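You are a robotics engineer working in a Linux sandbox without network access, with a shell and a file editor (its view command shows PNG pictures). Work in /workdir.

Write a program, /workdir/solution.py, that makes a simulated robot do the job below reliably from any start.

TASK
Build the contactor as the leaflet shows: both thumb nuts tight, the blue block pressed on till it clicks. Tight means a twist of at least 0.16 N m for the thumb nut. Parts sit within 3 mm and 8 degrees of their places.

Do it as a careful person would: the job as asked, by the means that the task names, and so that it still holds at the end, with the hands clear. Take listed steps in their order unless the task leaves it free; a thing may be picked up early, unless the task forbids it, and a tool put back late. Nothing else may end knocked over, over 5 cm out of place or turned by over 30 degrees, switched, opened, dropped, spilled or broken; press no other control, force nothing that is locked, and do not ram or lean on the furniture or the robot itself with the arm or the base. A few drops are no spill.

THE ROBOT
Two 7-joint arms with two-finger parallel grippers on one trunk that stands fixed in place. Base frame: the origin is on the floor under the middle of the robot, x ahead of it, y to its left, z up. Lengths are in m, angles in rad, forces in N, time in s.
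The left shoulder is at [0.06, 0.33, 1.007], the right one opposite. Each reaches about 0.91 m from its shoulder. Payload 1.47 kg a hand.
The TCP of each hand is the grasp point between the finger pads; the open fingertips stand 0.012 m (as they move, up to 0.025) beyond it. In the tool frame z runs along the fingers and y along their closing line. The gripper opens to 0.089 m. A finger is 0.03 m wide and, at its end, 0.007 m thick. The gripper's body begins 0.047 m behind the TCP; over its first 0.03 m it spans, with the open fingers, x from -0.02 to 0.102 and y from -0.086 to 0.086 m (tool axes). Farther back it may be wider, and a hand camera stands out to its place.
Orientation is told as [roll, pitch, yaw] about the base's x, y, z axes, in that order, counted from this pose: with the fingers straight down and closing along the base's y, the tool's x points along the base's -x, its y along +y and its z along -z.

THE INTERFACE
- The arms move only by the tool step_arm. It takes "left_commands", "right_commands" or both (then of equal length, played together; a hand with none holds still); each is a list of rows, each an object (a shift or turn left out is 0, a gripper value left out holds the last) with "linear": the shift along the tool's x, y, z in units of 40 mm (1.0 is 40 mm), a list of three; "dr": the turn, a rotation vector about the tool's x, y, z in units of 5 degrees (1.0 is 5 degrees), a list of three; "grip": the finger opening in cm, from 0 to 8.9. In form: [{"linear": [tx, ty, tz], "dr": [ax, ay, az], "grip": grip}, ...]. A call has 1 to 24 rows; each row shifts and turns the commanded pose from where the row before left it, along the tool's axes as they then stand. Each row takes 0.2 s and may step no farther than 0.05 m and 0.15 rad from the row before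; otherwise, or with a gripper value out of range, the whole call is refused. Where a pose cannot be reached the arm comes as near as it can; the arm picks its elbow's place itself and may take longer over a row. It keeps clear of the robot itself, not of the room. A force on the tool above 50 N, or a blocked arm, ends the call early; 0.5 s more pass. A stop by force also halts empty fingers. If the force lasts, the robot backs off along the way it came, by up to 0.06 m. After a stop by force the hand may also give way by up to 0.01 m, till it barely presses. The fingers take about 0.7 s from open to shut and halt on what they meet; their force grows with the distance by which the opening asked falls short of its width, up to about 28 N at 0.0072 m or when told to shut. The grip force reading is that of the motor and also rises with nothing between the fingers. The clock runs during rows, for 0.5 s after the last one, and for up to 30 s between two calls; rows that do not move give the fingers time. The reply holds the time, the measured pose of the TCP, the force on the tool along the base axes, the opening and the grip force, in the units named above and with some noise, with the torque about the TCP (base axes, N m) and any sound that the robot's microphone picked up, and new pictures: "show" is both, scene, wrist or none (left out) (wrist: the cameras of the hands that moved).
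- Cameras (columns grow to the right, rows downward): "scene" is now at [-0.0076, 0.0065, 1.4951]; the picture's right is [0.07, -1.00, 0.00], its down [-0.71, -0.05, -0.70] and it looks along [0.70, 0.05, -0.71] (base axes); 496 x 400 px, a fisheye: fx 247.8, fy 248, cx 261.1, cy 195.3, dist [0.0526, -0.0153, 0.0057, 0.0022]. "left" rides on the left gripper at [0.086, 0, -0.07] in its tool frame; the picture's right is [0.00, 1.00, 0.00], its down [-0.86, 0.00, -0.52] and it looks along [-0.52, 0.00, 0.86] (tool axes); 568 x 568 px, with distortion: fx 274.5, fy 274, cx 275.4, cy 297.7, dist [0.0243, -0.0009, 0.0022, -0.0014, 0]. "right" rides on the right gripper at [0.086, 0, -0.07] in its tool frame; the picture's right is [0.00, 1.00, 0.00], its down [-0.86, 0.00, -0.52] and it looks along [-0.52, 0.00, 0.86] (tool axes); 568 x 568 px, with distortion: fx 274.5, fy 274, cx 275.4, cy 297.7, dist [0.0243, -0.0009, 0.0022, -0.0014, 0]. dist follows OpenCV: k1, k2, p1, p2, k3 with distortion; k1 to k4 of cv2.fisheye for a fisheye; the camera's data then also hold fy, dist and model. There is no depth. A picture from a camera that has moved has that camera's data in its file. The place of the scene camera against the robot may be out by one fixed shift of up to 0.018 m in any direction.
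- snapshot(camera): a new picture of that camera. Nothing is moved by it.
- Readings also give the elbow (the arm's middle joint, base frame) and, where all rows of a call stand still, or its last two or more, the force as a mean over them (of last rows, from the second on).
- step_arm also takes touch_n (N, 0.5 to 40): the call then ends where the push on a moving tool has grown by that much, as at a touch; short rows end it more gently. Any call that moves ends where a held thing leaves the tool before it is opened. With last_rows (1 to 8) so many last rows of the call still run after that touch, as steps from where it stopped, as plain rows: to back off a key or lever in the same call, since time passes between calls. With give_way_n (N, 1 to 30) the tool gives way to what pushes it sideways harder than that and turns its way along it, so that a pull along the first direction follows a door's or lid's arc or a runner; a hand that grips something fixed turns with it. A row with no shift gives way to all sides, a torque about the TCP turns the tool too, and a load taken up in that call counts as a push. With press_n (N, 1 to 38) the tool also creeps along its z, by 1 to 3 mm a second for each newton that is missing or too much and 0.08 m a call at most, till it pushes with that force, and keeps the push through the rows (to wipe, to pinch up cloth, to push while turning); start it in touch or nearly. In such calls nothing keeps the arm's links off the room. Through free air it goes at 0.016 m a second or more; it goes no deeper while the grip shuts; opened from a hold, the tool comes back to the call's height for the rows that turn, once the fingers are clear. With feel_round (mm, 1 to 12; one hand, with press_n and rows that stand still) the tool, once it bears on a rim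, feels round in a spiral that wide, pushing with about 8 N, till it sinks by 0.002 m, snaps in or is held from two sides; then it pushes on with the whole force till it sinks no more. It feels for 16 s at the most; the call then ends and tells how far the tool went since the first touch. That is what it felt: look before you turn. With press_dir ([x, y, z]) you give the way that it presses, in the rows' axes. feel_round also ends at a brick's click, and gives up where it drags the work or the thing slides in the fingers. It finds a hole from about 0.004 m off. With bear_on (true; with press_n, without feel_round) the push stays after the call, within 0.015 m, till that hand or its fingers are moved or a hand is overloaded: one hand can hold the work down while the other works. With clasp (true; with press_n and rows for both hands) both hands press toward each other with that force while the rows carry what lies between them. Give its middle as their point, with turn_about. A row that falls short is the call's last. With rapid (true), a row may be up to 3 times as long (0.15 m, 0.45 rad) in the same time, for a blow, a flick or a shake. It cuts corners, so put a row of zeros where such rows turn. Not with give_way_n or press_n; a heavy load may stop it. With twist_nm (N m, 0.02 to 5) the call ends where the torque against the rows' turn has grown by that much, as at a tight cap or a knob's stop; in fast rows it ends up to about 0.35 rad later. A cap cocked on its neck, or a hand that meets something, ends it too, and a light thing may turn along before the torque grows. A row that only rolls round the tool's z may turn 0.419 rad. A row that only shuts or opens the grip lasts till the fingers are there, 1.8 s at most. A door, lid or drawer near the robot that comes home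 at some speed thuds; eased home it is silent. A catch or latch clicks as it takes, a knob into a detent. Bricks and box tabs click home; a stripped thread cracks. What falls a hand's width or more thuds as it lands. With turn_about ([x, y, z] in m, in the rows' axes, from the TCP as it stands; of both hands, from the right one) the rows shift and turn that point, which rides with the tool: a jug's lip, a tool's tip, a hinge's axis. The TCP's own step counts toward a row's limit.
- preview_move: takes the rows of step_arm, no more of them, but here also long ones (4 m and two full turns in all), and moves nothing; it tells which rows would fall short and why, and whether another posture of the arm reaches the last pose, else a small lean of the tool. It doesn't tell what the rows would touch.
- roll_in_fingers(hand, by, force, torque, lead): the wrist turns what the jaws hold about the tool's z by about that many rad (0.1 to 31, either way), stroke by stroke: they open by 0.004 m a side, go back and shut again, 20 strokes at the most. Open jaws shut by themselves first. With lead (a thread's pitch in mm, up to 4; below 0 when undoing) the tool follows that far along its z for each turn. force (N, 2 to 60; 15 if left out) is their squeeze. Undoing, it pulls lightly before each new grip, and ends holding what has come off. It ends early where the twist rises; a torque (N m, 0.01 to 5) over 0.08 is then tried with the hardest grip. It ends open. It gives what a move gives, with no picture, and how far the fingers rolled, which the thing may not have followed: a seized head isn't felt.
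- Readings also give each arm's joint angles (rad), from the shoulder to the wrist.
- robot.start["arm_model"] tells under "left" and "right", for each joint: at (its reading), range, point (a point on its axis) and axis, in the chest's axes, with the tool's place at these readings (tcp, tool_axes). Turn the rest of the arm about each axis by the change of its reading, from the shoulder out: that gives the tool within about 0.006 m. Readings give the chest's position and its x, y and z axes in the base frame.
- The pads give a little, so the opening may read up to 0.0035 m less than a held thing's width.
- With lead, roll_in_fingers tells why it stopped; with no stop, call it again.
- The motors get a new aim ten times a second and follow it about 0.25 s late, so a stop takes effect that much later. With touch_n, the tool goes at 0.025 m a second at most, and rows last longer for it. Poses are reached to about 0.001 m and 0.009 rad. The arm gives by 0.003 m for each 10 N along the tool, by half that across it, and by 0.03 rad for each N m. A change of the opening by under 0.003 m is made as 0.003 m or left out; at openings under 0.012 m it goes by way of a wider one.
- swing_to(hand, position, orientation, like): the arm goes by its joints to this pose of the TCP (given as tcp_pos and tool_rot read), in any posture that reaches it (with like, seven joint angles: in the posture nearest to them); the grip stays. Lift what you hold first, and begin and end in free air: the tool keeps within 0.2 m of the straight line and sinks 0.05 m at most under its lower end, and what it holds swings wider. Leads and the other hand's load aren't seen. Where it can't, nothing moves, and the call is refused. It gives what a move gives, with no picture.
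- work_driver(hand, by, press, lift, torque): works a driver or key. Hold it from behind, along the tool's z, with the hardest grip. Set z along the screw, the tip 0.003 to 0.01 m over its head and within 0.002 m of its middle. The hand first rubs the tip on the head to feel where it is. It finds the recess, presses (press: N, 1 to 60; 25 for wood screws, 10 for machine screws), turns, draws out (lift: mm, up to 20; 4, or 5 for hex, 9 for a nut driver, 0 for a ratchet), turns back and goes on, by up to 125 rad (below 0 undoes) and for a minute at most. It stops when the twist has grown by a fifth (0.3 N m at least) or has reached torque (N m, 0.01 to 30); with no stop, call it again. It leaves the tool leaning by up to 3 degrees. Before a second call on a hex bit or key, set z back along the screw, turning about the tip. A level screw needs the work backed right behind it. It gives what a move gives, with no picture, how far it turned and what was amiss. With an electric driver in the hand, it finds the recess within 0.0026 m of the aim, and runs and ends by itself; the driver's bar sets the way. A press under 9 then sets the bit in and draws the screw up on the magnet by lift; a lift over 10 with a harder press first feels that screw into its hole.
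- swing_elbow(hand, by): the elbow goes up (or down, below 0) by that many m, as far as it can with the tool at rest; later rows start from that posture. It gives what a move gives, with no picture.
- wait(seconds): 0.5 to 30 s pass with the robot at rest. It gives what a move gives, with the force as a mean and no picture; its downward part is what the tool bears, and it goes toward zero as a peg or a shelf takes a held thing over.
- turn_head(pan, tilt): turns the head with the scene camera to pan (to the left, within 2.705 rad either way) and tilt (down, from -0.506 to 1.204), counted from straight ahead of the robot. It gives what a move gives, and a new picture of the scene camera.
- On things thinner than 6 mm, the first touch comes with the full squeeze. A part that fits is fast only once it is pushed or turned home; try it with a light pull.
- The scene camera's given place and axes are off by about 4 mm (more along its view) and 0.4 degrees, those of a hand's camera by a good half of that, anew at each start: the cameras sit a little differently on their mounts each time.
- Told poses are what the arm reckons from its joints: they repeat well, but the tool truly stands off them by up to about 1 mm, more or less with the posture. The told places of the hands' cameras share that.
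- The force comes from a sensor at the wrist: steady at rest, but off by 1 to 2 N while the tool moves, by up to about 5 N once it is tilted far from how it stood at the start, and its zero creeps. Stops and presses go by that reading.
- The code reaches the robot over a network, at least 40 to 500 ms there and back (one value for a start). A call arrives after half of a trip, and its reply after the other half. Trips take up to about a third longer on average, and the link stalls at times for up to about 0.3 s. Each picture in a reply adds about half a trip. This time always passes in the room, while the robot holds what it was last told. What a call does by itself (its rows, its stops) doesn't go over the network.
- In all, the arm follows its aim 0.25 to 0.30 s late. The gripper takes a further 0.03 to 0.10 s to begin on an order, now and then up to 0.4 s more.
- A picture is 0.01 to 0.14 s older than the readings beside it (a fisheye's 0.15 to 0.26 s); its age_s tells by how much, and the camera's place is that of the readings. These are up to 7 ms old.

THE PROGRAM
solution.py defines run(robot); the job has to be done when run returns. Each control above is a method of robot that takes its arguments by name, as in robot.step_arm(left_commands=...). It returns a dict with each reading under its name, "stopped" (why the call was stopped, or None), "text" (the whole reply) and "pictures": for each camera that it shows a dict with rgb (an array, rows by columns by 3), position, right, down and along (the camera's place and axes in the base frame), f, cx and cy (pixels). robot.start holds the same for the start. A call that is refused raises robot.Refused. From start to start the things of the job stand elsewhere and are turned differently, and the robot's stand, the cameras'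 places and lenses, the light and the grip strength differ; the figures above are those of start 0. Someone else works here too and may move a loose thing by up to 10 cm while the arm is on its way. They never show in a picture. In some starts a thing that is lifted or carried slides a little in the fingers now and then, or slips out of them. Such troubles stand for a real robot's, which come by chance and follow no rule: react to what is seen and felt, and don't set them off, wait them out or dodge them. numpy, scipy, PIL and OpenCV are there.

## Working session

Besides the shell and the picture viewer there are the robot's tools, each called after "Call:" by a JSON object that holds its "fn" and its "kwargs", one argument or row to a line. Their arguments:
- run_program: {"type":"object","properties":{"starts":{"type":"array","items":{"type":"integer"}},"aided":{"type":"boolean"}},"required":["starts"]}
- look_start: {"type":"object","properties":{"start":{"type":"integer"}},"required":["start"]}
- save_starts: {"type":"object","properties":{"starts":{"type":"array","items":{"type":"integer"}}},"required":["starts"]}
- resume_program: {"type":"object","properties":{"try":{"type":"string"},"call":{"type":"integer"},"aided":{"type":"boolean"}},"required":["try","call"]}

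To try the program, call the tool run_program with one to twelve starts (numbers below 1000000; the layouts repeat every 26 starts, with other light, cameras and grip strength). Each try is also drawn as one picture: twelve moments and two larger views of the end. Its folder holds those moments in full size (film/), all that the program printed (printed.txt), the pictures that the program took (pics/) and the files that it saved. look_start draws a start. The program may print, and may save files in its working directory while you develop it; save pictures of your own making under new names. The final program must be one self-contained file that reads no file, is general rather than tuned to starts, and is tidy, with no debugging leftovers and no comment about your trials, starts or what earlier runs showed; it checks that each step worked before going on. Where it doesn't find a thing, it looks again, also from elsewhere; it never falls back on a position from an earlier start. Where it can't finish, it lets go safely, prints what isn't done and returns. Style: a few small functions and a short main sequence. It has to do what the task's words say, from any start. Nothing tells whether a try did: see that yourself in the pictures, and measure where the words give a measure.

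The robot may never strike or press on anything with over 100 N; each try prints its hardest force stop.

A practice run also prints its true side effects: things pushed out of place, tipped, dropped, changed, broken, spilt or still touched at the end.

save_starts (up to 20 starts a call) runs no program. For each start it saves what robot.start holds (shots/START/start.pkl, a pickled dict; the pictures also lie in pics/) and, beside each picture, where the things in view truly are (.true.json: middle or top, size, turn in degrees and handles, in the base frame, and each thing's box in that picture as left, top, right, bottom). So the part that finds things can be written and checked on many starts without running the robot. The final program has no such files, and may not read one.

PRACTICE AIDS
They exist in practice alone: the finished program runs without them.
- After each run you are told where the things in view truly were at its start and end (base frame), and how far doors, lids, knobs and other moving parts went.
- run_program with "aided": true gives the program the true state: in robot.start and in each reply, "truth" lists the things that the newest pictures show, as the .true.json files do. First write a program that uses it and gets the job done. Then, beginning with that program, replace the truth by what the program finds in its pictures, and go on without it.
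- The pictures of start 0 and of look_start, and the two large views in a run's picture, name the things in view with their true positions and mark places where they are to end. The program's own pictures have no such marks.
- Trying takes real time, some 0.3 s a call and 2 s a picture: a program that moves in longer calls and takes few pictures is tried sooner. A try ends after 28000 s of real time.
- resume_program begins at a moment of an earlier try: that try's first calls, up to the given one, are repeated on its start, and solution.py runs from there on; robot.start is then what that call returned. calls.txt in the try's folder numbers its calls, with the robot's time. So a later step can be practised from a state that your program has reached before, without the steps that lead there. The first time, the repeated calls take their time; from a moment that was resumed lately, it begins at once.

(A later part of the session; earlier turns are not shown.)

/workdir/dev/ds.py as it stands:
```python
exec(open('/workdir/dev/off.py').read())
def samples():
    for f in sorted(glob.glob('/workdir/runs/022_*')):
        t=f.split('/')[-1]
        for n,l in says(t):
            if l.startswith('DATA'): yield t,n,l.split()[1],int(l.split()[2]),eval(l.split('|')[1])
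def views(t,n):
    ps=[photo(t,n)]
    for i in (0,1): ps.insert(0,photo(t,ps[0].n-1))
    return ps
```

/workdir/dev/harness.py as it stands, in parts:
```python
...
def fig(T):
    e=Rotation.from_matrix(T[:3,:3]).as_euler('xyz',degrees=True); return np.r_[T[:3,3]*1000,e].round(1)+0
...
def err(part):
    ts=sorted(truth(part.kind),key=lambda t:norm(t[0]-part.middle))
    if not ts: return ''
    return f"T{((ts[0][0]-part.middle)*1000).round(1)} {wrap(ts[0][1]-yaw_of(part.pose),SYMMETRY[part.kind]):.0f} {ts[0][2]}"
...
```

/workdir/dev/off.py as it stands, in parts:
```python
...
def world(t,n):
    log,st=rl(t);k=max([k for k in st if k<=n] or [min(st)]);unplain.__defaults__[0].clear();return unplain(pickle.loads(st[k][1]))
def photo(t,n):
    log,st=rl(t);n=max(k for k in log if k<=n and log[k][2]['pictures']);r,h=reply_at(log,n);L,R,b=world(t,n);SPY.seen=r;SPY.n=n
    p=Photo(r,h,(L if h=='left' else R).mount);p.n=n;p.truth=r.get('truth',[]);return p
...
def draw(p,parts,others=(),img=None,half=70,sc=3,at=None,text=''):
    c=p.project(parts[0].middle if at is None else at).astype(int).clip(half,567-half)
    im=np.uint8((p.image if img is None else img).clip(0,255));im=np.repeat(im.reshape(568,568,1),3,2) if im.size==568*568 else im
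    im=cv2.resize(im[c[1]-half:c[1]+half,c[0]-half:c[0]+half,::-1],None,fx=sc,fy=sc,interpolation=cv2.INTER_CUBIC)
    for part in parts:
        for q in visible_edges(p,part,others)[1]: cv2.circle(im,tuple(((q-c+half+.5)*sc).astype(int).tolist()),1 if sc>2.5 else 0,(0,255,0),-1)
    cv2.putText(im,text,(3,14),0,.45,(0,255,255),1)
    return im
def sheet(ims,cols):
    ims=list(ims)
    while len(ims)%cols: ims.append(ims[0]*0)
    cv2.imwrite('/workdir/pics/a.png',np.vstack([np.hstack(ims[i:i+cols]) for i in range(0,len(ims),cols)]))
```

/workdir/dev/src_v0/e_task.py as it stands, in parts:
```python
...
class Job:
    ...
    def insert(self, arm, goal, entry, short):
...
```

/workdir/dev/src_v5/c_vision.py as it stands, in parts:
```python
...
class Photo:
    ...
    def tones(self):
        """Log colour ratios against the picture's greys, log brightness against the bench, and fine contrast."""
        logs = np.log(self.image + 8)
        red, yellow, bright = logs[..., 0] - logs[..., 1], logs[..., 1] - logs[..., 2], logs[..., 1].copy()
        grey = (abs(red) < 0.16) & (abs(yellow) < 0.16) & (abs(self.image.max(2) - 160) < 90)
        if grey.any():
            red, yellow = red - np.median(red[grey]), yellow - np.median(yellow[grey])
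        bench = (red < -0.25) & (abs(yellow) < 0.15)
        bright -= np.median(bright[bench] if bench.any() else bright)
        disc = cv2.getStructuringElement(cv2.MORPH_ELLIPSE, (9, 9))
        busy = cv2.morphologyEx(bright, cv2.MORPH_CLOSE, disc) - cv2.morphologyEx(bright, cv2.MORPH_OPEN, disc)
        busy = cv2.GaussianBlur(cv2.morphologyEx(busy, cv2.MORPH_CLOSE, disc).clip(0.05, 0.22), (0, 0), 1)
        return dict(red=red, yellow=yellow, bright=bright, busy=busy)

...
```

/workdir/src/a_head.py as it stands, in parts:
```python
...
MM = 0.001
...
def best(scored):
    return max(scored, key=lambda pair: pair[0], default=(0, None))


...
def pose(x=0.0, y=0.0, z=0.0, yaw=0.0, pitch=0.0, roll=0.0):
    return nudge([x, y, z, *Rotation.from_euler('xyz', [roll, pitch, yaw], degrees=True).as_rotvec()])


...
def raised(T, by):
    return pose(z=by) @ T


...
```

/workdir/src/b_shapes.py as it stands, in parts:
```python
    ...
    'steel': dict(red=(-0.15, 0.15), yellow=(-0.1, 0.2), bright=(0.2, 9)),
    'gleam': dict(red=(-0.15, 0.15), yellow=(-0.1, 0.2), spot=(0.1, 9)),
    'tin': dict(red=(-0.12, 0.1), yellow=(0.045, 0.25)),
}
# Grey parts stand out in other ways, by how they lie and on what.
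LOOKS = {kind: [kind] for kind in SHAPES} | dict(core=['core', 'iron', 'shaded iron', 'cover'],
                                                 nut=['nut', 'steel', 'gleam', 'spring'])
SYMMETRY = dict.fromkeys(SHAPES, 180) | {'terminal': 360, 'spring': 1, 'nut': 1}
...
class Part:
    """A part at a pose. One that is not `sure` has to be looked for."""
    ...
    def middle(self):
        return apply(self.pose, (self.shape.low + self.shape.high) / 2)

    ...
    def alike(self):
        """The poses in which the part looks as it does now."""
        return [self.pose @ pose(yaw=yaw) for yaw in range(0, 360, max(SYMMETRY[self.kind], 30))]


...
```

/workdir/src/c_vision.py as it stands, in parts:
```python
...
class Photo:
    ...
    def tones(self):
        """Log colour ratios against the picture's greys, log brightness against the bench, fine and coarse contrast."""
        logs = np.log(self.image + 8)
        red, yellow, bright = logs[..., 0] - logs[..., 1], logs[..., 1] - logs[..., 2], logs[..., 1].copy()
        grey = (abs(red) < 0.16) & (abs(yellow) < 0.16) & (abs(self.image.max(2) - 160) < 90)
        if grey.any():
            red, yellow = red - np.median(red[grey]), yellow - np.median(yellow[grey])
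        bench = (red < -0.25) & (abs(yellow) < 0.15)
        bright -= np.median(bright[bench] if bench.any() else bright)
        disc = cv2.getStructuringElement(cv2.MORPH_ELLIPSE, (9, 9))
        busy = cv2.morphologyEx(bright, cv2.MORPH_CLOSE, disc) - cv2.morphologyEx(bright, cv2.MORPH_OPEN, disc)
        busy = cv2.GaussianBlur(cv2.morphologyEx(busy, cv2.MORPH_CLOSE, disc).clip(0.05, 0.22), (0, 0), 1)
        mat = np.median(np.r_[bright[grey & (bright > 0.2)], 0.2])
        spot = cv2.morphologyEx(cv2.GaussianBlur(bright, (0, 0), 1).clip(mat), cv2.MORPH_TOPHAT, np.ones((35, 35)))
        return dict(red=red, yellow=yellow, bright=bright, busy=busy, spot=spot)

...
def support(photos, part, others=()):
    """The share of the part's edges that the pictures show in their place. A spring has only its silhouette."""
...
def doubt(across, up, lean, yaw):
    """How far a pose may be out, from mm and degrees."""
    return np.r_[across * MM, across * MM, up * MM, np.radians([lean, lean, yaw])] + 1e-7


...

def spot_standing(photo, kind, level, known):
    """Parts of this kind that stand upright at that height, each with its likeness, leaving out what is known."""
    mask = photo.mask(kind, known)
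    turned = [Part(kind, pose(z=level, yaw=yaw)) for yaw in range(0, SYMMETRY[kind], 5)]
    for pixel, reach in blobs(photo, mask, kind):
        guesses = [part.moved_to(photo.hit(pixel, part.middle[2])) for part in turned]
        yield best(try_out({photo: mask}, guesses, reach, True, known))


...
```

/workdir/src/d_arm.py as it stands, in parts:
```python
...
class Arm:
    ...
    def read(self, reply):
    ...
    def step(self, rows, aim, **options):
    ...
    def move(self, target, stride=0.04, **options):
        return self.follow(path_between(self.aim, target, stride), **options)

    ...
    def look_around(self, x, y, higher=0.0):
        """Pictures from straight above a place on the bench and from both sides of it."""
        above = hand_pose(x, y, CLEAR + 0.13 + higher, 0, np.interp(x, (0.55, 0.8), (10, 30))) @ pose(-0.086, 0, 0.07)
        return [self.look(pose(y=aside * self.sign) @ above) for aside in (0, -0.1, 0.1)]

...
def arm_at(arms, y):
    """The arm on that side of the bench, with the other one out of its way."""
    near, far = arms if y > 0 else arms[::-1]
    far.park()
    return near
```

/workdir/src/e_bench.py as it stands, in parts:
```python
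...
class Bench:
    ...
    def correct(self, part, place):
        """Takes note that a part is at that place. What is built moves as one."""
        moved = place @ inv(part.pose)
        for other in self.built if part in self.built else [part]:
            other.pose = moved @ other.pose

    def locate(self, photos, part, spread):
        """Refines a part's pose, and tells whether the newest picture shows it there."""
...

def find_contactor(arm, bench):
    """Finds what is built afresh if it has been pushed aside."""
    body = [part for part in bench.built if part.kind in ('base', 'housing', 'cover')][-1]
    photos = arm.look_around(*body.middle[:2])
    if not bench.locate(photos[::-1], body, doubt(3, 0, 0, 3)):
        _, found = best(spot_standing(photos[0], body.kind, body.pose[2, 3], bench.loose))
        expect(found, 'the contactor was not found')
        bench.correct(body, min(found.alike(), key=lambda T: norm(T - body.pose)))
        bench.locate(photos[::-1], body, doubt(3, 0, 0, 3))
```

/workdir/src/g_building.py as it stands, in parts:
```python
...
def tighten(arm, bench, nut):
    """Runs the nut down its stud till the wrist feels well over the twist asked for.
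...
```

```bash
cd /workdir && cat src/f_handling.py
```

```text
# ---------------------------------------------------------------- handling

# How parts are held for fitting: the hand's heading against the part, the fingertips' place on it, its width there (mm).
Hold = collections.namedtuple('Hold', 'heading x y z width')
HOLDS = {
    'base': [Hold(heading, STUD, 0, 85, 6) for heading in (90, 50, 130)],
    'pad': [Hold(180, 0, 0, 3.5, 18)], 'core': [Hold(180, 0, 0, 18, 18)], 'coil': [Hold(180, 0, 0, 2, 46)],
    'spring': [Hold(90, 0, 0, 30, 13)], 'carrier': [Hold(90, 0, 0, 18, 10)], 'housing': [Hold(180, 0, 0, 50, 58)],
    'terminal': [Hold(90, 0, 2, 2, 14), Hold(-90, 0, 2, 2, 14)], 'bridge': [Hold(90, 0, 0, 2, 14)],
    'cover': [Hold(0, 0, 0, 16, 58)], 'nut': [Hold(90, 0, 0, 3, 24)], 'block': [Hold(90, 0, 0, 6, 44)],
}
# By these a part can be moved about where the fingers do not get round all of it.
HANDLES = {'spring': Shape(rod(13, 20, 44)), 'carrier': Shape(box(10, 10, 30, 42)),
           'housing': Shape(box(5, 6, 71.5, 79, 0, -PEG)), 'cover': Shape(box(20, 26, 35.5, 42))}


def fitting_grips(arm, part, place, steepest=40):
    """Grips (the tool's pose, the width, the part's pose to match) by which the arm can fit the part at that place."""
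    starts = sorted(part.alike(), key=lambda T: abs(wrap(yaw_of(T) - yaw_of(place))))
    for hold, tilt, start in itertools.product(HOLDS[part.kind], range(0, steepest + 1, 4), starts):
        tips = np.array([hold.x, hold.y, hold.z + 15 * np.sin(np.radians(tilt))]) * MM
        on_part = hand_pose(*tips, hold.heading, tilt) @ pose(z=-fingertip(hold.width * MM))
        if arm.reaches(place @ on_part):
            yield start @ on_part, hold.width * MM, start


def rough_grip(part, shape, heading, tilt, aside=0.0):
    """The grip that takes a part, however it lies, by that shape. A tilted hand uses its fingers' lowest corners."""
    points = apply(pose(yaw=-heading) @ part.pose, shape.points)
    (x, y, z), width = (points.min(0) + points.max(0)) / 2, min(np.ptp(points[:, 1]), 0.1)
    x += aside + np.clip(tilt / 20, -1, 1) * (0.015 * np.cos(np.radians(tilt)) - 2 * MM)
    z = max(points[:, 2].min() + 1.5 * MM, z - 8 * MM) + 0.015 * abs(np.sin(np.radians(tilt)))
    return pose(yaw=heading) @ hand_pose(x, y, z, 0, tilt) @ pose(z=-fingertip(width)), width, part.pose


def moving_grips(part):
    """Rough grips, the squarest first, at which the fingers do not come down on the part itself."""
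    across = yaw_of(part.pose, (abs(part.pose[2, :3]) + 3 * (part.shape.high - part.shape.low)).argmin())
    for skew, quarter, aside, tilt, shape, half in itertools.product(
            (0, 15, -15, 30, -30, 45), (90, 0), (0, 0.01, -0.01), (0, 10, 20, 30, -15, 40, 50),
            (part.shape, HANDLES.get(part.kind)), (0, 180)):
        if shape:
            tool, width, start = rough_grip(part, shape, across + skew + quarter + half, tilt, aside)
            if not sweeps(hand_at(tool, width + PLAY), part.points, -0.5 * MM):
                yield tool, width, start


def tipping_grips(part):
    """Pairs of grips on a fallen part: tilting the hand from the first to the second turns it a quarter toward upright."""
    handle, righted = HANDLES.get(part.kind, part.shape), Part(part.kind, part.righting @ part.pose)
    for heading, tilts, aside in ((part.lie + 180, (55, -35), -0.04), (part.lie, (-35, 55), 0.04)) if part.fallen else ():
        first, second = (rough_grip(part, handle, heading, tilt) for tilt in tilts)
        if part.upside_down and part.is_long:  # it lies on its handle, so it is stood on end
            first, second = (rough_grip(part, part.shape, heading, tilt, aside) for tilt in tilts)
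        elif part.kind in ('housing', 'cover'):  # their handles leave room for the fingers' upper corners only
            tool, width, _ = rough_grip(righted, handle, heading, tilts[1])
            first = inv(part.righting) @ tool, width, part.pose
        yield first, second


def pick(arm, bench, part, grip, slack):
    """Looks at the part from two heights and closes the fingers on it, within `slack` of the depth and width meant."""
    tool, width, part.pose = grip
    on_part, part.sure, photos = inv(part.pose) @ tool, False, []
    arm.travel(overhead(tool, part))
    arm.grip(width + PLAY)
    for spread, above in ((doubt(5, 0, 0, 5), part.top + 0.036 - tool[2, 3]), (doubt(3, 3, 0, 3), 0)):
        photos.append(arm.look())
        expect(bench.locate(photos, part, spread) or not part.upright, 'it is no longer where it was')
        tool = raised(part.pose @ on_part, above)
        if not arm.lower_to(tool) and arm.pose[2, 3] > tool[2, 3] + slack:
            bench.barred.append(part.pose @ on_part)
            raise Trouble('the fingers did not get round it')
    arm.grip(0)
    say('gripped', arm.gap, round(width, 4), hand_figures(arm.pose)[3:])  #D
    if not max(width - 2 * slack, 3 * MM) < arm.gap < width + 2.5 * MM:
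        bench.barred.append(tool)
        raise Trouble('the fingers did not close on it')
    middle = apply(arm.pose, apply(inv(arm.pose), part.middle) * [1, 0, 1] + apply(inv(tool), part.middle) * [0, 1, 0])
    part.pose = Part(part.kind, arm.pose @ inv(on_part)).moved_to(middle).pose  # the fingers square and centre it
    if part.kind != 'spring':
        fit([arm.look()], [part], doubt(0.7, 0.05, 0, 0.05), bench.parts)
    arm.load, arm.held = part, inv(arm.pose) @ part.pose


def route(arm, obstacles, stops, margin):
    """The tool's path with its load over these stops, rising wherever something stands in the way."""
    path = [arm.aim]
    for stop in stops:
        for tool in path_between(path[-1], at_height(stop, path[-1][2, 3]), 0.02):
            tool = at_height(tool, path[-1][2, 3])
            while sweeps(hand_at(tool, arm.gap) + [(arm.load.shape, tool @ arm.held)], obstacles, margin):
                tool = raised(tool, 0.012)
                path.append(raised(path[-1], 0.012))
            path.append(tool)
    return path


def carry(arm, bench, place, lift=0.012):
    """Brings the load over a place: straight there, or round from behind if that keeps it much lower."""
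    arm.move(raised(arm.aim, lift), 0.005)
    end, obstacles = place @ inv(arm.held), bench.obstacles(arm.load)
    behind = [arm.within_reach(pose(0.085, aside * arm.sign) @ end) for aside in (0.1, 0)]
    straight, around = (route(arm, obstacles, stops + [end], min(lift, 0.012)) for stops in ([], behind))
    say('carry', len(straight), len(around), round((straight[-1] - around[-1])[2, 3], 3))  #D
    arm.follow(around if around[-1][2, 3] < straight[-1][2, 3] - 0.055 else straight)


def put_down(arm, bench, place, lift=0.012):
    """Carries the load to a place, lowers it till it bears and lets go."""
    part, laid = arm.load, Part(arm.load.kind, place)
    carry(arm, bench, place, lift + max(laid.bottom - part.bottom, (place @ inv(arm.held) - arm.pose)[2, 3], 0))
    arm.move(raised(place, -0.01) @ inv(arm.held), 0.002, touch_n=3)
    arm.release()
    part.pose = place


def shift(arm, bench, part, place):
    """Whether a part could be laid nearer to being fitted at that place: more upright, within reach, in the open."""
    gets_at = bench.access(arm, part)

    def leads_on(between):
        laid = Part(part.kind, between)
        ways = tipping_grips(laid) if laid.fallen else zip(fitting_grips(arm, laid, place, 12))
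        return any(all(gets_at(tool, width, 0.006) for tool, width, _ in way) for way in ways)

    heading = 0 if part.upside_down else yaw_of(place)
    part.pose = min(part.alike(), key=lambda T: (round(T[2, 1]), abs(wrap(yaw_of(T) - heading))))
    tipping = [first for first, _ in tipping_grips(part)]
    for grips, turn, lowest in ((tipping, part.righting, 0.022), (moving_grips(part), pose(), 0)):
        places = None
        for tool, width, start in (grip for grip in grips if gets_at(*grip[:2])):
            if places is None:
                places = bench.free_places(arm, part, turn, lowest)
                leading_on = list(itertools.islice(filter(leads_on, places), 150))
                for_other_arm = [T for T in places if arm.sign * Part(part.kind, T).middle[1] < 0]
                places = leading_on + places if grips is tipping else leading_on or for_other_arm
            for between in (T for T in places if gets_at(T @ inv(start) @ tool, width)):
                say('via', fig(between), hand_figures(tool)[3:], hand_figures(between @ inv(start) @ tool)[3:])  #D
                was_upright = part.upright
                pick(arm, bench, part, (tool, width, start), 0.02)
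                held_squarely = arm.gap > width - 3 * MM
                put_down(arm, bench, between, 0.003 if part.kind == 'housing' and width < 0.02 else 0.012 + lowest)
                part.sure = was_upright and held_squarely
                return True
    return False


def slide_contactor(arm, bench, place):
    """Slides what is built across the bench, by the end of its housing."""
    base = bench.built[0]
    on_base = hand_pose(-0.058 * arm.sign, 0, 0.068 + fingertip(0.058), 90 + 90 * arm.sign)
    arm.travel(at_height(base.pose @ on_base, CLEAR + 0.025))
    arm.grip(0.058 + PLAY)
    arm.travel(base.pose @ on_base)
    arm.grip(0)
    arm.move(place @ on_base, 0.004, touch_n=20)
    bench.correct(base, at_height(pose(*apply(arm.pose, inv(on_base)[:3, 3]), yaw_of(place)), BENCH))
    arm.release()
    find_contactor(arm, bench)


def fetch(arms, bench, kind, mate, seat):
    """Takes a part so that it can be fitted on that seat, after shifting it as often as need be. Returns the arm."""
    def order(part):
        in_the_way = norm((part.pose - WORKPLACE)[:2, 3]) < 0.12
        turn = abs(wrap(yaw_of(part.pose) - yaw_of(mate.pose @ seat), SYMMETRY[kind])) if part.upright else 45
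        return not in_the_way, turn // 45, abs(part.middle[1])

    base, housed = bench.built[0], any(part.kind == 'housing' for part in bench.built)
    for _ in range(8):
        part = min(spares(arms, bench, kind), key=order)
        arm, displaced = arm_at(arms, part.middle[1]), norm((base.pose - WORKPLACE)[:2, 3]) > 0.025
        gets_at = bench.access(arm, part)
        grips = [grip for grip in fitting_grips(arm, part, mate.pose @ seat) if part.upright and gets_at(*grip[:2])]
        if grips and not (housed and displaced and order(part)[0] == 0):
            if housed and displaced:
                slide_contactor(arm, bench, WORKPLACE)
            pick(arm, bench, part, grips[0], 2.5 * MM)
            return arm
        if not shift(arm, bench, part, mate.pose @ seat):
            part.sure = False
            expect(housed and not displaced, 'the fingers cannot get at it')
            slide_contactor(arm, bench, pose(0.06 * np.sign(base.middle[0] - part.middle[0])) @ WORKPLACE)
        arm.park()
    raise Trouble('it could not be stood up within reach')
```

```bash
cd /workdir && cat src/g_building.py
```

```text
# ---------------------------------------------------------------- building

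# `seat` is the part's place on its `mate`. It meets the mate `entry` mm above that and is let go `short` mm above it.
Step = collections.namedtuple('Step', 'kind mate seat entry short', defaults=[0])
WORKPLACE = pose(0.615, 0.008, BENCH, -90)
STEPS = [
    Step('pad', 'base', pose(z=0.006), 16, 13),
    Step('core', 'base', pose(z=0.014), 8),
    Step('coil', 'base', pose(z=0.024), 26),
    *[Step('spring', 'base', pose(s * STUD * MM, z=0.014), 114, 18) for s in SIDES],
    Step('carrier', 'base', pose(z=0.053), 72),
    Step('housing', 'base', pose(z=0.006), 62),
    *[Step('terminal', 'housing', pose(x * MM, s * PEG * MM, 0.072, 90 - 90 * s), 8) for s in SIDES for x in POLES],
    *[Step('bridge', 'carrier', pose(x * MM, z=0.039), 13) for x in POLES],
    Step('cover', 'housing', pose(z=0.072), 18),
    *[Step('nut', 'cover', pose(s * STUD * MM, z=0.036), 14, 6) for s in SIDES],
    Step('block', 'cover', pose(z=0.036), 6),
]


def place_base(arms, bench):
    """Sets the base down square, where both hands reach it from straight above."""
    base, = spares(arms, bench, 'base')
    arm, off = arm_at(arms, -1), inv(WORKPLACE) @ base.pose
    if norm(off[:2, 3]) > 0.01 or abs(wrap(yaw_of(off), 180)) > 5 or not base.upright:
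        base.sure = False
        grips = [grip for grip in fitting_grips(arm, base, WORKPLACE) if bench.access(arm, base)(*grip[:2])]
        expect(grips, 'the fingers cannot get at it')
        pick(arm, bench, base, grips[0], 2.5 * MM)
        put_down(arm, bench, WORKPLACE)
    base.pose, base.sure = min(base.alike(), key=lambda T: norm(T - WORKPLACE)), False
    above = hand_pose(*base.middle[:2], CLEAR + 0.025)
    photos = [arm.look(pose(-0.06) @ above), arm.look(above)]
    expect(bench.locate(photos, base, doubt(3, 2, 0, 3)), 'it does not stand where it was put')
    bench.loose.remove(base)
    bench.built.append(base)


def check_hold(arm, bench, photo):
    """Whether the picture shows the load square in the fingers. Takes note if it has slid down in them."""
    part, tried = arm.load, []
    others = [other for other in bench.parts if other is not part]
    square = [(0, doubt(0.5, 0.2, 0.3, 0.2), (3, 3, 2)), (0, doubt(1, 1, 0.3, 0.5), (6, 4, 3, 2, 2))]
    slid = [(slide, doubt(0.2, 2, 1, 0.1), (3, 3, 2)) for slide in (2.5, 5, 7.5, 10, 12.5, 15)]
    for slide, spread, reaches in square + slid if part.kind != 'spring' else ():
        guess = Part(part.kind, raised(part.pose, -slide * MM))
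        fit([photo], [guess], spread, others, reaches)
        tried.append((support([photo], guess, others) + 0.15 * (slide == 0), guess.pose))
    seen, where = max(tried, key=lambda t: t[0], default=(1, part.pose))
    say('slid', fig(inv(part.pose) @ where), np.array([t[0] for t in tried]), arm.gap, err(part))  #D
    if seen > SEEN and norm((where - part.pose)[:3, 3]) > 1.5 * MM:
        say('TROUBLE slide')  #D
        part.pose, arm.held = where, inv(arm.pose) @ where
    return seen > SEEN


def line_up(arm, bench, mate, step):
    """Brings the load just over its seat and measures the mate afresh."""
    carry(arm, bench, mate.pose @ step.seat)
    photos = [arm.look()]
    expect(check_hold(arm, bench, photos[0]), 'it has turned in the fingers')
    bench.locate(photos, mate, doubt(1.5, 0, 0, 0.3))
    if not arm.move(raised(mate.pose @ step.seat, (step.entry + 5) * MM) @ inv(arm.held), 0.003, touch_n=3):
        arm.move(raised(arm.aim, 4 * MM))
    photos.append(arm.look())
    check_hold(arm, bench, photos[1])
    hides_mate = step.kind in ('housing', 'cover')
    expect(bench.locate(photos, mate, doubt(1, 0.5, 0, 0.3)) or hides_mate, 'the contactor is no longer where it was')


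def lower(arm, bench, place):
    """Lowers the load lightly. Where it bears too early, it is lifted and tried again along a small spiral."""
    centre, lowest, tries = place, np.inf, 0
    while tries < 40:
        radius, angle = 0.3 * MM * np.sqrt(tries), 2.4 * tries
        wobble = 0.008 * np.sin(np.array([0.9, 1.3, 2.0]) * tries)
        aim = turned_in_place(centre, [radius * np.cos(angle), radius * np.sin(angle), 0, *wobble]) @ inv(arm.held)
        arm.move(at_height(aim, arm.aim[2, 3]))
        arm.move(raised(aim, -1.5 * MM), MM, touch_n=2)
        say('peck', tries, fig(inv(place) @ arm.pose @ arm.held))  #D
        above = (arm.load.pose - place)[2, 3]
        if above < min(1.6 + 0.2 * tries, 2.2) * MM:
            return
        if above < lowest - 3 * MM:
            centre, lowest, tries = pose(*(aim @ arm.held - place)[:3, 3]) @ place, above, 0
        arm.move(raised(arm.aim, 2 * MM))
        tries += 1
        if tries % 10 == 3:
            check_hold(arm, bench, arm.look())
    raise Trouble('it does not go down onto its seat')


def grip_nut(arm, nut):
    arm.grip(0.024 + PLAY)
    expect(arm.lower_to(nut.pose @ hand_pose(0, 0, 0.007 + fingertip(0.024), 90)), 'the fingers did not get round it')
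    arm.grip(0)
    expect(arm.gap > 0.02, 'the fingers did not close on it')


def tighten(arm, bench, nut):
    """Runs the nut down its stud till the wrist feels well over the twist asked for.

    It takes the thread one way up only, so if it stays loose it is lifted off to be turned over.
    """
    for _ in range(4):
        grip_nut(arm, nut)
        reply = arm.read(arm.robot.roll_in_fingers(hand=arm.side, by=25, lead=1.0, torque=0.25))
        say('roll', fig(arm.pose), reply['fingers rolled'], reply['stopped'], reply.get('heard'))  #D
        if 'rose to the torque' in str(reply['stopped']):
            return
    grip_nut(arm, nut)
    held = inv(arm.pose) @ nut.turned_over().pose
    if arm.move(raised(arm.aim, 0.016), MM, touch_n=2):
        bench.strike_off(nut)
        bench.loose.append(nut)
        arm.load, arm.held, nut.pose, nut.sure = nut, held, arm.pose @ held, False
    raise Trouble('it did not come tight')


def press_home(arm, block):
    """Presses on the block's ridge, to both sides of its middle, harder and harder till it clicks."""
    ridge = block.pose @ hand_pose(0, 0, 0.031 + fingertip(0.02), 90)
    arm.travel(raised(ridge, 0.008))
    arm.grip(0.02)
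    arm.move(raised(ridge, -3 * MM), MM, touch_n=3)
    for force in (15, 24, 32, 38, 38):
        reply = arm.step([{}] * 10, arm.aim, press_n=force)
        say('press', force, reply[arm.side + '_wrist_force'], (arm.pose - ridge)[:3, 3] * 1000, reply.get('heard'))  #D
        if any(sound in str(reply.get('heard')) for sound in ('snap', 'click')):
            return
    raise Trouble('it did not click')


def is_seated(arm, bench, mate, step, proud=0):
    """Whether two pictures show the part on its seat, or up to `proud` mm above it."""
    part = Part(step.kind, mate.pose @ step.seat)
    above = hand_pose(*part.middle[:2], max(part.top + 0.08, CLEAR + 0.025))
    photos = [arm.look(above), arm.look(pose(-0.06) @ above)]
    bench.locate(photos, mate, doubt(2, 1, 0, 2))
    guesses = [Part(step.kind, raised(mate.pose @ step.seat, above * MM)) for above in range(proud + 1)]
    _, part = best((support(photos, guess, bench.parts), guess) for guess in guesses)
    seen = bench.locate(photos, part, doubt(2, 2, 0, 2))
    colour = max(cover(photo, photo.mask(look), part)[0] for photo in photos for look in LOOKS[part.kind])
    off = twist_of(inv(mate.pose @ step.seat) @ part.pose)
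    say('seated', seen, round(float(colour), 2), fig(nudge(off)))  #D
    return seen and colour > 0.35 and max(norm(off[:2]), off[2] - proud * MM) < 3 * MM and norm(off[3:]) < np.radians(8)


def install(arms, bench, step):
    """Fetches one part and fits it, unless an attempt that went wrong has left it in its place."""
    mate = next(part for part in bench.built if part.kind == step.mate)
    arm = arm_at(arms, 1 if step.kind in KITS['left'] else -1)
    if bench.upset:
        find_contactor(arm, bench)
    proud = step.short if step.kind == 'nut' else 0
    if not (bench.upset and is_seated(arm, bench, mate, step, proud)):
        arm = fetch(arms, bench, step.kind, mate, step.seat)
        line_up(arm, bench, mate, step)
        lower(arm, bench, raised(mate.pose @ step.seat, step.short * MM))
        arm.release()
    if step.kind == 'nut':
        tighten(arm, bench, Part(step.kind, mate.pose @ step.seat))
    expect(is_seated(arm, bench, mate, step), 'it does not sit in its place')
    part = Part(step.kind, mate.pose @ step.seat)
    if step.kind == 'block':
        press_home(arm, part)
    bench.strike_off(part)
    bench.built.append(part)


def withdraw(arm, bench):
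    """Puts back what the hand still holds, lets go and clears the bench."""
    mishaps = contextlib.suppress(Trouble, arm.robot.Refused)
    with mishaps:
        if arm.load:
            places = [T for T in bench.free_places(arm, arm.load) if arm.reaches(T @ inv(arm.held))]
            put_down(arm, bench, WORKPLACE if arm.load.kind == 'base' else (places + [arm.load.pose])[0])
    with mishaps:
        if arm.load or arm.squeezing:
            arm.release()
        arm.park()


def persist(job, arms, bench, *details):
    """Does a job, and after a mishap clears up and tries it again."""
    for attempt in range(6):
        bench.upset = attempt > 0
        try:
            return job(arms, bench, *details)
        except (Trouble, arms[0].robot.Refused) as mishap:
            reason = str(mishap)
            say('TROUBLE', details and details[0][0], reason)  #D
            mark('trouble')  #D
        finally:
            for arm in arms:
                withdraw(arm, bench)
    raise Trouble(reason)


def run(robot):
    arms, bench = [Arm(robot, 'left'), Arm(robot, 'right')], Bench()
    try:
        for side in KITS:
            persist(survey, arms, bench, side)
        persist(place_base, arms, bench)
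        for step in STEPS:
            persist(install, arms, bench, step)
        print('The contactor is built: both nuts are tight and the block has clicked on.')
    except Trouble as reason:
        left = (['base'] + [step.kind for step in STEPS])[len(bench.built):]
        print(f'Stopped at the {left[0]}: {reason}. Not fitted: {", ".join(left)}.')
```

```bash
cd /workdir && cat dev/t25.py; echo ------; cat dev/t12.py; echo ------; cat dev/t15.py; ls dev; cat dev/final.py
```

```text
exec(open('/workdir/dev/off.py').read())
ims=[]
for a in sys.argv[1:]:
    t,n=a.split(':');p=photo(t,int(n))
    if not truth('nut'): continue
    at=np.array(min(truth('nut'),key=lambda x:norm(x[0][:2]-p.camera[:2,3])-(abs(x[2]-90)<9))[0])
    ims.append([draw(p,[],half=25,sc=3,at=at,text=a[9:])]+[draw(p,[],img=(cv2.GaussianBlur(p.tones[k],(0,0),s) if s else p.tones[k])*1000+100,half=25,sc=3,at=at) for k,s in(('yellow',0),('red',0))]+[draw(p,[],img=p.mask('tin')*255,half=25,sc=3,at=at)])
sheet(sum(map(list,zip(*ims)),[]),len(ims))
------
exec(open('/workdir/dev/off.py').read())
# usage: t12.py try:n,n ...   re-run recognise on the look_around that ended at call n
ims=[]
for a in sys.argv[1:]:
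    t,ns=a.split(':')
    for n in map(int,ns.split(',')):
        kind=[l for k,l in says(t) if k==n and l.startswith('search')][0].split()[1]
        ps=[photo(t,n)]
        for i in (0,1): ps.insert(0,photo(t,ps[0].n-1))
        L,R,b=world(t,n);b.loose=[p for p in b.loose if p.sure];t0=time.time()
        sc,p=b.recognise(ps,kind);print(t,n,kind,round(sc,2),p and fig(p.pose),p and err(p),'%.0fs'%(time.time()-t0))
        if p: ims+=[draw(ps[0],[p],b.parts,half=45,sc=2.6,text=f'{t[9:]}:{n} {sc:.2f}')]
if ims: sheet(ims,min(6,len(ims)))
------
exec(open('/workdir/dev/ds.py').read())
cv2.setNumThreads(1)
kinds=sys.argv[1].split(',');NEG=len(sys.argv)>2 and sys.argv[2]=='neg'
plain_blobs=blobs
def job(s):
    global blobs
    t,n,kind,nat,tr=s;ps=views(t,n);L,R,b=world(t,n);t0=time.time()
    l=[l for k,l in says(t) if k==n and l.startswith('DATA')][0]
    site=np.array(tr[0][:2] if tr else [float(x) for x in l.split('[')[1].split(']')[0].split()])
    if not NEG: blobs=lambda p,m,k:[x for x in plain_blobs(p,m,k) if norm(p.hit(x[0],MAT)[:2]-site)<(.04 if tr else .4)]
    sc,p=b.recognise(ps,kind)
    tilt=p and round(np.degrees(np.arccos(p.pose[2,2].clip(-1,1))))
    e=round(norm(p.middle-tr[0])*1000) if p and tr else None
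    ok=tr and p and e<4 and (abs(tilt-tr[2])<7 or STEEPEST[kind]==90 and abs(180-tilt-tr[2])<7)
    im=draw(ps[0],[p] if p else [],b.parts,half=50,sc=1.5,at=p.middle if p else np.r_[site,MAT],text=f'{t[9:]}:{n} {sc:.2f} {tilt}')
    return kind,f'{sc:.2f}'[1:]+('' if ok or not tr or NEG else f'!{t[9:]}:{n}(e{e} {tilt}/{tr[2]})'),im,(ok and sc>.5) or (NEG and sc<.3),time.time()-t0
S=list(samples())
if NEG:
    order='block nut terminal bridge carrier spring core coil pad'.split();rng=np.random.default_rng(0)
    S=[(*c[i][:2],k,0,None) for k in kinds for c in [[s for s in S if order.index(s[2])<order.index(k)]] for i in rng.choice(len(c),min(len(c),int(sys.argv[3])),False)]
with multiprocessing.Pool(2) as pool: R=pool.map(job,[s for k in kinds for s in S if s[2]==k],1)
for k in kinds: print(k,'%.0fs'%np.mean([r[4] for r in R if r[0]==k]),' '.join(sorted(r[1] for r in R if r[0]==k)))
ims=[r[2] for r in R if not r[3]]
if ims: sheet(ims[:40],8)
build.py
c.py
data.py
ds.py
e1.py
e2.py
e3.py
e4.py
e5.py
e6.py
final.py
fit.pkl
fit1.py
fitm.py
harness.py
kin.py
lg.py
lib.py
m1.py
m2.py
m3.py
m4.py
m5.py
m6.py
m7.py
mk.sh
mont.py
off.py
ov1.py
pic.py
pk.py
s.sh
show.py
slides.py
solution_026.py
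src_v0
src_v1
src_v2
src_v3
src_v4
src_v5
st1.py
st2.py
sub.py
t1.py
t10.py
t11.py
t12.py
t13.py
t14.py
t15.py
t16.py
t17.py
t18.py
t19.py
t2.py
t20.py
t21.py
t22.py
t23.py
t24.py
t25.py
t3.py
t4.py
t5.py
t6.py
t7.py
t8.py
t9.py
tab.py
tr.py
trk.py
vis.py
import glob
src=''.join(open(f).read() for f in sorted(glob.glob('/workdir/src/*.py')))
open('/workdir/solution.py','w').write(''.join(l for l in src.splitlines(True) if not l.rstrip().endswith('#D')))
```

```bash
cd /workdir && export OMP_NUM_THREADS=1 OPENBLAS_NUM_THREADS=1 && cp -r src dev/src_v6 && python - <<'E'
from dev.sub import sub
sub('b_shapes.py',"""    'tin': dict(red=(-0.12, 0.1), yellow=(0.045, 0.25)),
""","""    'tin': dict(red=(-0.12, 0.1), warm=(0.02, 0.25), bright=(-0.1, 9)),
""")
sub('c_vision.py',"""        return dict(red=red, yellow=yellow, bright=bright, busy=busy, spot=spot)""",
"""        return dict(red=red, yellow=yellow, bright=bright, busy=busy, spot=spot, warm=cv2.GaussianBlur(yellow, (0, 0), 1))""")
E
python dev/t25.py 030_start222:1340 030_start222:1352 030_start220:1590 030_start220:1596 025_start215:1099; cat dev/off.py
```

```text
import sys,glob,pickle,functools,re
sys.path.insert(0,'/workdir/dev')
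from data import runlog,reply_at,NAMES
exec(''.join(open(f).read() for f in sorted(glob.glob('/workdir/src/*.py'))))
exec(open('/workdir/dev/harness.py').read())
SPY=types.SimpleNamespace(n=0,seen={})
rl=functools.lru_cache(None)(runlog)
def world(t,n):
    log,st=rl(t);k=max([k for k in st if k<=n] or [min(st)]);unplain.__defaults__[0].clear();return unplain(pickle.loads(st[k][1]))
def photo(t,n):
    log,st=rl(t);n=max(k for k in log if k<=n and log[k][2]['pictures']);r,h=reply_at(log,n);L,R,b=world(t,n);SPY.seen=r;SPY.n=n
    p=Photo(r,h,(L if h=='left' else R).mount);p.n=n;p.truth=r.get('truth',[]);return p
def says(t): return [(int(l[1:l.index(']')]),l[l.index(']')+2:].strip()) for l in open(f'/workdir/runs/{t}/say.txt') if l[0]=='[']
def draw(p,parts,others=(),img=None,half=70,sc=3,at=None,text=''):
    c=p.project(parts[0].middle if at is None else at).astype(int).clip(half,567-half)
    im=np.uint8((p.image if img is None else img).clip(0,255));im=np.repeat(im.reshape(568,568,1),3,2) if im.size==568*568 else im
    im=cv2.resize(im[c[1]-half:c[1]+half,c[0]-half:c[0]+half,::-1],None,fx=sc,fy=sc,interpolation=cv2.INTER_CUBIC)
    for part in parts:
        for q in visible_edges(p,part,others)[1]: cv2.circle(im,tuple(((q-c+half+.5)*sc).astype(int).tolist()),1 if sc>2.5 else 0,(0,255,0),-1)
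    cv2.putText(im,text,(3,14),0,.45,(0,255,255),1)
    return im
def sheet(ims,cols):
    ims=list(ims)
    while len(ims)%cols: ims.append(ims[0]*0)
    cv2.imwrite('/workdir/pics/a.png',np.vstack([np.hstack(ims[i:i+cols]) for i in range(0,len(ims),cols)]))
```

```bash
cd /workdir && grep -n "warm" src/*.py && ls -la pics/a.png dev/src_v6
```

```text
src/b_shapes.py:128:    'tin': dict(red=(-0.12, 0.1), warm=(0.02, 0.25), bright=(-0.1, 9)),
src/c_vision.py:56:        return dict(red=red, yellow=yellow, bright=bright, busy=busy, spot=spot, warm=cv2.GaussianBlur(yellow, (0, 0), 1))
-rw-r--r-- 1 agent agent 282636 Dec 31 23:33 pics/a.png

dev/src_v6:
total 84
drwxr-xr-x 2 agent agent  4096 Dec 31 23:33 .
drwxr-xr-x 9 agent agent  4096 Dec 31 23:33 ..
-rw-r--r-- 1 agent agent  1919 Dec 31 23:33 a_head.py
-rw-r--r-- 1 agent agent 10381 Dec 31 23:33 b_shapes.py
-rw-r--r-- 1 agent agent 14374 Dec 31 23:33 c_vision.py
-rw-r--r-- 1 agent agent  6162 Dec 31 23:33 d_arm.py
-rw-r--r-- 1 agent agent 10240 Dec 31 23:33 e_bench.py
-rw-r--r-- 1 agent agent 10858 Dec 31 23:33 f_handling.py
-rw-r--r-- 1 agent agent 10192 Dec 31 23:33 g_building.py
```

View /workdir/pics/a.png

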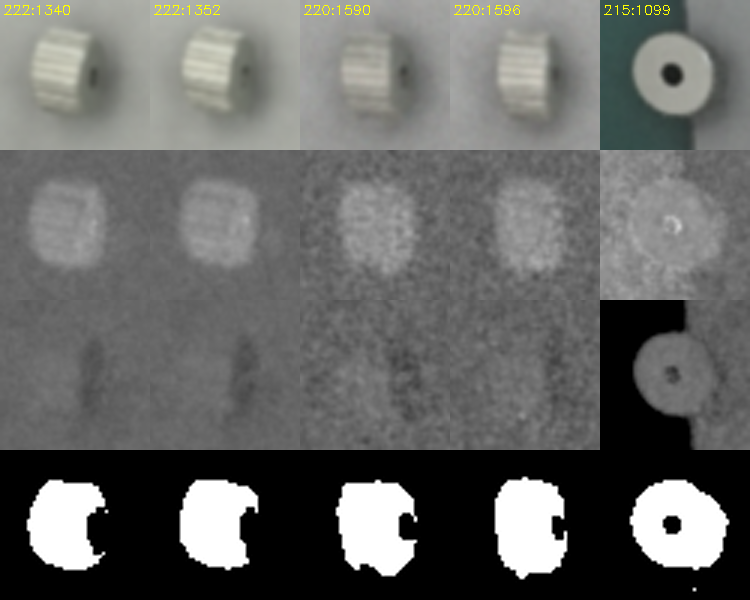

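```bash
cd /workdir && export OMP_NUM_THREADS=1 OPENBLAS_NUM_THREADS=1 && python - <<'E'
from dev.sub import sub
sub('b_shapes.py',"""    'gleam': dict(red=(-0.15, 0.15), yellow=(-0.1, 0.2), spot=(0.1, 9)),
    'tin': dict(red=(-0.12, 0.1), warm=(0.02, 0.25), bright=(-0.1, 9)),
""","""    'tin': dict(red=(-0.12, 0.1), warm=(0.02, 0.25), bright=(-0.4, 9)),
""")
sub('b_shapes.py',"nut=['nut', 'steel', 'gleam', 'spring'])","nut=['nut', 'steel', 'tin', 'spring'])")
sub('c_vision.py',"""        mat = np.median(np.r_[bright[grey & (bright > 0.2)], 0.2])
        spot = cv2.morphologyEx(cv2.GaussianBlur(bright, (0, 0), 1).clip(mat), cv2.MORPH_TOPHAT, np.ones((35, 35)))
        return dict(red=red, yellow=yellow, bright=bright, busy=busy, spot=spot, warm=cv2.GaussianBlur(yellow, (0, 0), 1))""",
"""        return dict(red=red, yellow=yellow, warm=cv2.GaussianBlur(yellow, (0, 0), 1), bright=bright, busy=busy)""")
sub('c_vision.py',"log brightness against the bench, fine and coarse contrast.","log brightness against the bench, and fine contrast.")
E
(timeout 550 python dev/t12.py 030_start222:1340,1352 030_start220:1590,1596 025_start215:1099) 2>&1 | tail
```

```text
030_start222 1340 nut 0.78 [ 652.7 -217.3  760.5  -77.9   90.     0. ] T[-2.2 -1.5 -0.6] 0 90 3s
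030_start222 1352 nut 0.78 [ 655.1 -203.6  760.3   97.9   90.     0. ] T[-2.1 -1.5 -0.4] 0 90 5s
030_start220 1590 nut 0.74 [ 605.6 -264.3  760.6   90.3   90.     0. ] T[-1.5  1.3 -0.6] 0 90 2s
030_start220 1596 nut 0.71 [ 605.1 -278.5  760.8  -90.2   90.     0. ] T[-1.1  1.5 -0.8] 0 90 2s
025_start215 1099 nut 0.78 [ 625.5 -153.8  747.1    0.     0.   -18.4] T[-0.4  0.8  0.9] 0 0 6s
```

```bash
cd /workdir && export OMP_NUM_THREADS=1 OPENBLAS_NUM_THREADS=1 && cp pics/a.png pics/b.png; timeout 560 python dev/t15.py nut
```

```text
nut 7s .00 .06 .12 .23 .55 .65 .69 .75 .77 .77 .78 .78 .82 .83
```

```bash
cd /workdir && export OMP_NUM_THREADS=1 OPENBLAS_NUM_THREADS=1 && timeout 560 python dev/t15.py nut neg 14
```

```text
nut 2s .00 .00 .00 .06 .08 .17 .17
```

```bash
cd /workdir && cat dev/s.sh; cat dev/tr.py; cat dev/c.py; cat dev/pic.py; cat dev/trk.py; python dev/tr.py 030 | cut -c1-700
```

```text
#!/bin/bash
# s.sh try from to [grep -v pattern]
awk -F'[][]' -v a=$2 -v b=$3 '$2+0>=a && $2+0<=b' runs/$1/say.txt | grep -Ev "${4:-zzzz}" | sed 's/array(//g; s/\. / /g; s/\.\]/]/g' | cut -c1-${W:-150}
import glob,sys,re
# compact trouble list per try
for f in sorted(glob.glob(f'/workdir/runs/{sys.argv[1]}_*/say.txt')):
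    o=[];inj=0
    for l in open(f):
        n=l.split()[0][1:-1];w=l.split()
        if 'INJECT' in l: o.append(f'\b| {n} +{w[2]}');inj=1
        elif 'TROUBLE slide' in l: o.append(f'{n} slide')
        elif 'TROUBLE' in l:
            if not inj: o.append(f'{n} {w[2][:4]} '+re.sub(r'\b(the|it|fingers|its|is|was|has|of|in)\b ?','',' '.join(w[3:]))[:22].strip())
            inj=0
        elif 'DONE' in l or 'CRASH' in l: o.append(n+' '+w[1])
    print(f.split('/')[3][9:]+':',', '.join(o).replace(', \b',' ').replace('\b',''))
exec(open('/workdir/dev/off.py').read())
# c.py try a b hand -> compact calls
log,st=rl(sys.argv[1]);h=sys.argv[4]
for n in range(int(sys.argv[2]),int(sys.argv[3])+1):
    name,kw,r=log[n];f=hand_figures(tool_pose(r,h));f[:3]*=1000
    print(n,name[:5],*[len(v) if k.endswith('commands') else k for k,v in kw.items() if name=='step_arm'],'|',*f.round().astype(int),'g%.1f'%(r[h+'_finger_gap']*1000),'F%.0f'%norm(r[h+'_wrist_force']),'STOP' if r['stopped'] else '',[k[6:50] for k in r if 'reach' in k or 'clear' in k] or '',r[h+'_joint angles'] if len(sys.argv)>5 else '')
import sys;sys.path.insert(0,'/workdir/dev')
from data import *
# usage: pic.py scale cols crop(x0,y0,x1,y1 or -) try:n,n,n ...
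os.path.exists('/workdir/pics/a.png') and os.remove('/workdir/pics/a.png')
sc,cols=float(sys.argv[1]),int(sys.argv[2]);c=[0,0,568,568] if sys.argv[3]=='-' else list(map(int,sys.argv[3].split(',')))
ims=[]
for a in sys.argv[4:]:
    t,ns=a.split(':');log,st=runlog(t)
    for n in ns.split(','):
        n=max(k for k in log if k<=int(n) and log[k][2]['pictures']);r,h=reply_at(log,n);im=cv2.resize(r['pictures'][h]['rgb'][c[1]:c[3],c[0]:c[2],::-1],None,fx=sc,fy=sc,interpolation=cv2.INTER_CUBIC if sc>=1 else cv2.INTER_AREA)
        cv2.putText(im,f'{t[4:]}:{n}',(3,14),0,.45,(0,255,255),1);ims.append(im)
while len(ims)%cols: ims.append(ims[0]*0)
cv2.imwrite('/workdir/pics/a.png',np.vstack([np.hstack(ims[i:i+cols]) for i in range(0,len(ims),cols)]))
exec(open('/workdir/dev/off.py').read())
# trk.py try kind a b [x y] -> true pose changes
log,st=rl(sys.argv[1]);last=None
for n in range(int(sys.argv[3]),min(int(sys.argv[4]),max(log))+1):
    ts=[t for t in log[n][2].get('truth',[]) if t['name'].endswith(sys.argv[2])]
    if len(sys.argv)>5: ts=[t for t in ts if norm(np.subtract(t['centre'][:2],[float(x) for x in sys.argv[5:7]]))<float((sys.argv+[.012])[7])]
    for t in ts[:1]:
        v=np.r_[np.array(t['centre'])*1000,t['yaw'],t['tilt']]
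        if last is None or abs(v-last).max()>2.5: print(n,*v.round().astype(int),end=' | ');last=v
print()
220: | 113 +core | 278 +spring | 481 +spring | 565 +carrier | 755 +terminal | 1096 +nut | 1279 +nut, 1357 slide, 1369 nut did not close on, 1544 nut did not come tight, 1664 nut not found, 1772 nut not found, 1880 nut not found, 1882 CRASH
221: | 280 +housing, 338 hous did not close on, 367 hous did not close on, 396 hous did not close on, 425 hous did not close on, 454 hous did not close on, 457 CRASH
222: 116 slide | 787 +cover, 1217 nut did not come tight, 1255 nut did not come tight, 1293 nut did not come tight, 1442 nut did not close on, 1679 DONE
223: | 276 +housing, 286 hous contactor not found, 294 hous contactor not found, 302 hous contactor not found, 310 hous contactor not found, 318 hous contactor not found, 320 CRASH
224: | 113 +core | 232 +spring | 349 +carrier | 525 +terminal, 606 slide | 683 +terminal | 922 +nut, 949 nut no longer where, 977 nut did not close on, 1040 nut did not come tight | 1201 +nut, 1336 nut did not come tight, 1339 nut arm does not reach the, 1341 nut arm does not reach the, 1379 nut did not come tight | 1507 +block, 1573 DONE
225: | 119 +core, 267 coil no longer where | 359 +spring | 419 +carrier | 676 +terminal | 781 +terminal | 996 +nut | 1075 +nut | 1189 +block, 1274 slide, 1295 DONE
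226: 293 slide, 432 hous does not go down onto, 446 hous contactor not found, 454 hous contactor not found, 462 hous contactor not found, 470 hous contactor not found, 478 hous contactor not found, 480 CRASH
227: | 276 +housing, 320 hous cannot get at, 338 hous cannot get at, 356 hous cannot get at, 374 hous cannot get at, 392 hous cannot get at, 394 CRASH
228: | 607 +cover, 643 cove did not close on, 694 cove did not close on, 713 cove cannot get at, 731 cove cannot get at, 749 cove cannot get at, 751 CRASH
229: 73 () does not stand where p, 245 spri slipped out, 412 carr turned, 821 brid does not go down onto, 884 brid slipped out, 916 brid slipped out | 1018 +cover, 1128 cove not found, 1236 cove not found, 1344 cove not found, 1452 cove not found, 1560 cove not found, 1562 CRASH
230: | 621 +cover, 668 cove did not close on, 709 cove cannot get at, 727 cove cannot get at, 745 cove cannot get at, 763 cove cannot get at, 765 CRASH
231: 230 slide | 273 +housing, 308 hous did not close on, 336 hous did not close on, 364 hous did not close on, 393 hous did not close on, 412 hous cannot get at, 414 CRASH
```

```bash
cd /workdir && export OMP_NUM_THREADS=1 OPENBLAS_NUM_THREADS=1 && python - <<'E'
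from dev.sub import sub
sub('c_vision.py','''def spot_standing(photo, kind, level, known):
    """Parts of this kind that stand upright at that height, each with its likeness, leaving out what is known."""
    mask = photo.mask(kind, known)
''','''def spot_standing(photo, kind, level, known, kinds_on_top=()):
    """Parts of this kind that stand upright at that height, each with its likeness, leaving out what is known."""
    mask = np.max([photo.mask(colour, known) for colour in (kind, *kinds_on_top)], axis=0)
''')
s=open('src/e_bench.py').read()
i=s.index('def find_contactor')
s=s[:i]+'''def find_contactor(arm, bench):
    """Finds what is built afresh, as it may have been pushed aside. It stays as noted if a fallen part hides it."""
    def tried(place):
        bench.correct(body, place)
        seen = bench.locate(photos, body, doubt(3, 0, 0, 3))
        return seen * support(photos, body, bench.parts), body.pose

    body = [part for part in bench.built if part.kind in ('base', 'housing', 'cover')][-1]
    on_top = {part.kind for part in bench.built[bench.built.index(body):]}
    photos = arm.look_around(*body.middle[:2])[::-1]
    spotted = [part for _, part in spot_standing(photos[-1], body.kind, body.pose[2, 3], bench.loose, on_top) if part]
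    places = [body.pose] + [min(part.alike(), key=lambda T: norm(T - body.pose)) for part in spotted]
    bench.correct(body, best(map(tried, places))[1])


'''
open('src/e_bench.py','w').write(s)
sub('g_building.py',"if arm.move(raised(arm.aim, 0.016), MM, touch_n=2):","if arm.move(raised(arm.aim, 0.016), MM, touch_n=4):")
sub('g_building.py',"for attempt in range(6):","for attempt in range(8):")
sub('g_building.py',"""        tighten(arm, bench, Part(step.kind, mate.pose @ step.seat))
""","""        arm = arm_at(arms, -1)
        tighten(arm, bench, Part(step.kind, mate.pose @ step.seat))
""")
E
cat > dev/t26.py <<'E'
exec(open('/workdir/dev/off.py').read())
# t26.py try:n  replay find_contactor on the look_around that ended at (or before) call n
ims=[]
for a in sys.argv[1:]:
    t,ns=a.split(':')
    for n in map(int,ns.split(',')):
        ps=[photo(t,n)]
        for i in (0,1): ps.insert(0,photo(t,ps[0].n-1))
        L,R,b=world(t,ps[0].n);t0=time.time();photo(t,n)
        arm=types.SimpleNamespace(look_around=lambda *a:ps)
        body=[p for p in b.built if p.kind in('base','housing','cover')][-1];was=body.pose
        find_contactor(arm,b);print('==',t,n,body.kind,fig(inv(was)@body.pose),err(body),'%.0fs'%(time.time()-t0))
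        ims+=[draw(ps[0],[body],b.parts,half=130,sc=1.3,text=f'{t[9:]}:{n}')]
sheet(ims,min(4,len(ims)))
E
grep -n "def say" -A6 dev/harness.py; python dev/t26.py 030_start226:446,454 030_start223:286
```

```text
25:def say(*a): LINES.append(' '.join(' '.join(map(str,(f'[{SPY.n}]',)+a)).split()).replace('[ ','['))
26-def truth(kind): return [(t['centre'],t['yaw'],t['tilt']) for t in SPY.seen.get('truth',[]) if t['name'].endswith(kind)]
27-def err(part):
28-    ts=sorted(truth(part.kind),key=lambda t:norm(t[0]-part.middle))
29-    if not ts: return ''
30-    return f"T{((ts[0][0]-part.middle)*1000).round(1)} {wrap(ts[0][1]-yaw_of(part.pose),SYMMETRY[part.kind]):.0f} {ts[0][2]}"
31-def plain(o):
== 030_start226 446 base [0. 0. 0. 0. 0. 0.] T[ -1.5 -16.6  -0.5] -2 0 4s
== 030_start226 454 base [17.  -0.4  0.   0.   0.  -1.8] T[-1.2  0.4 -0.5] -0 0 4s
== 030_start223 286 base [0. 0. 0. 0. 0. 0.] T[-0.8 -0.4  0.4] -0 0 2s
```

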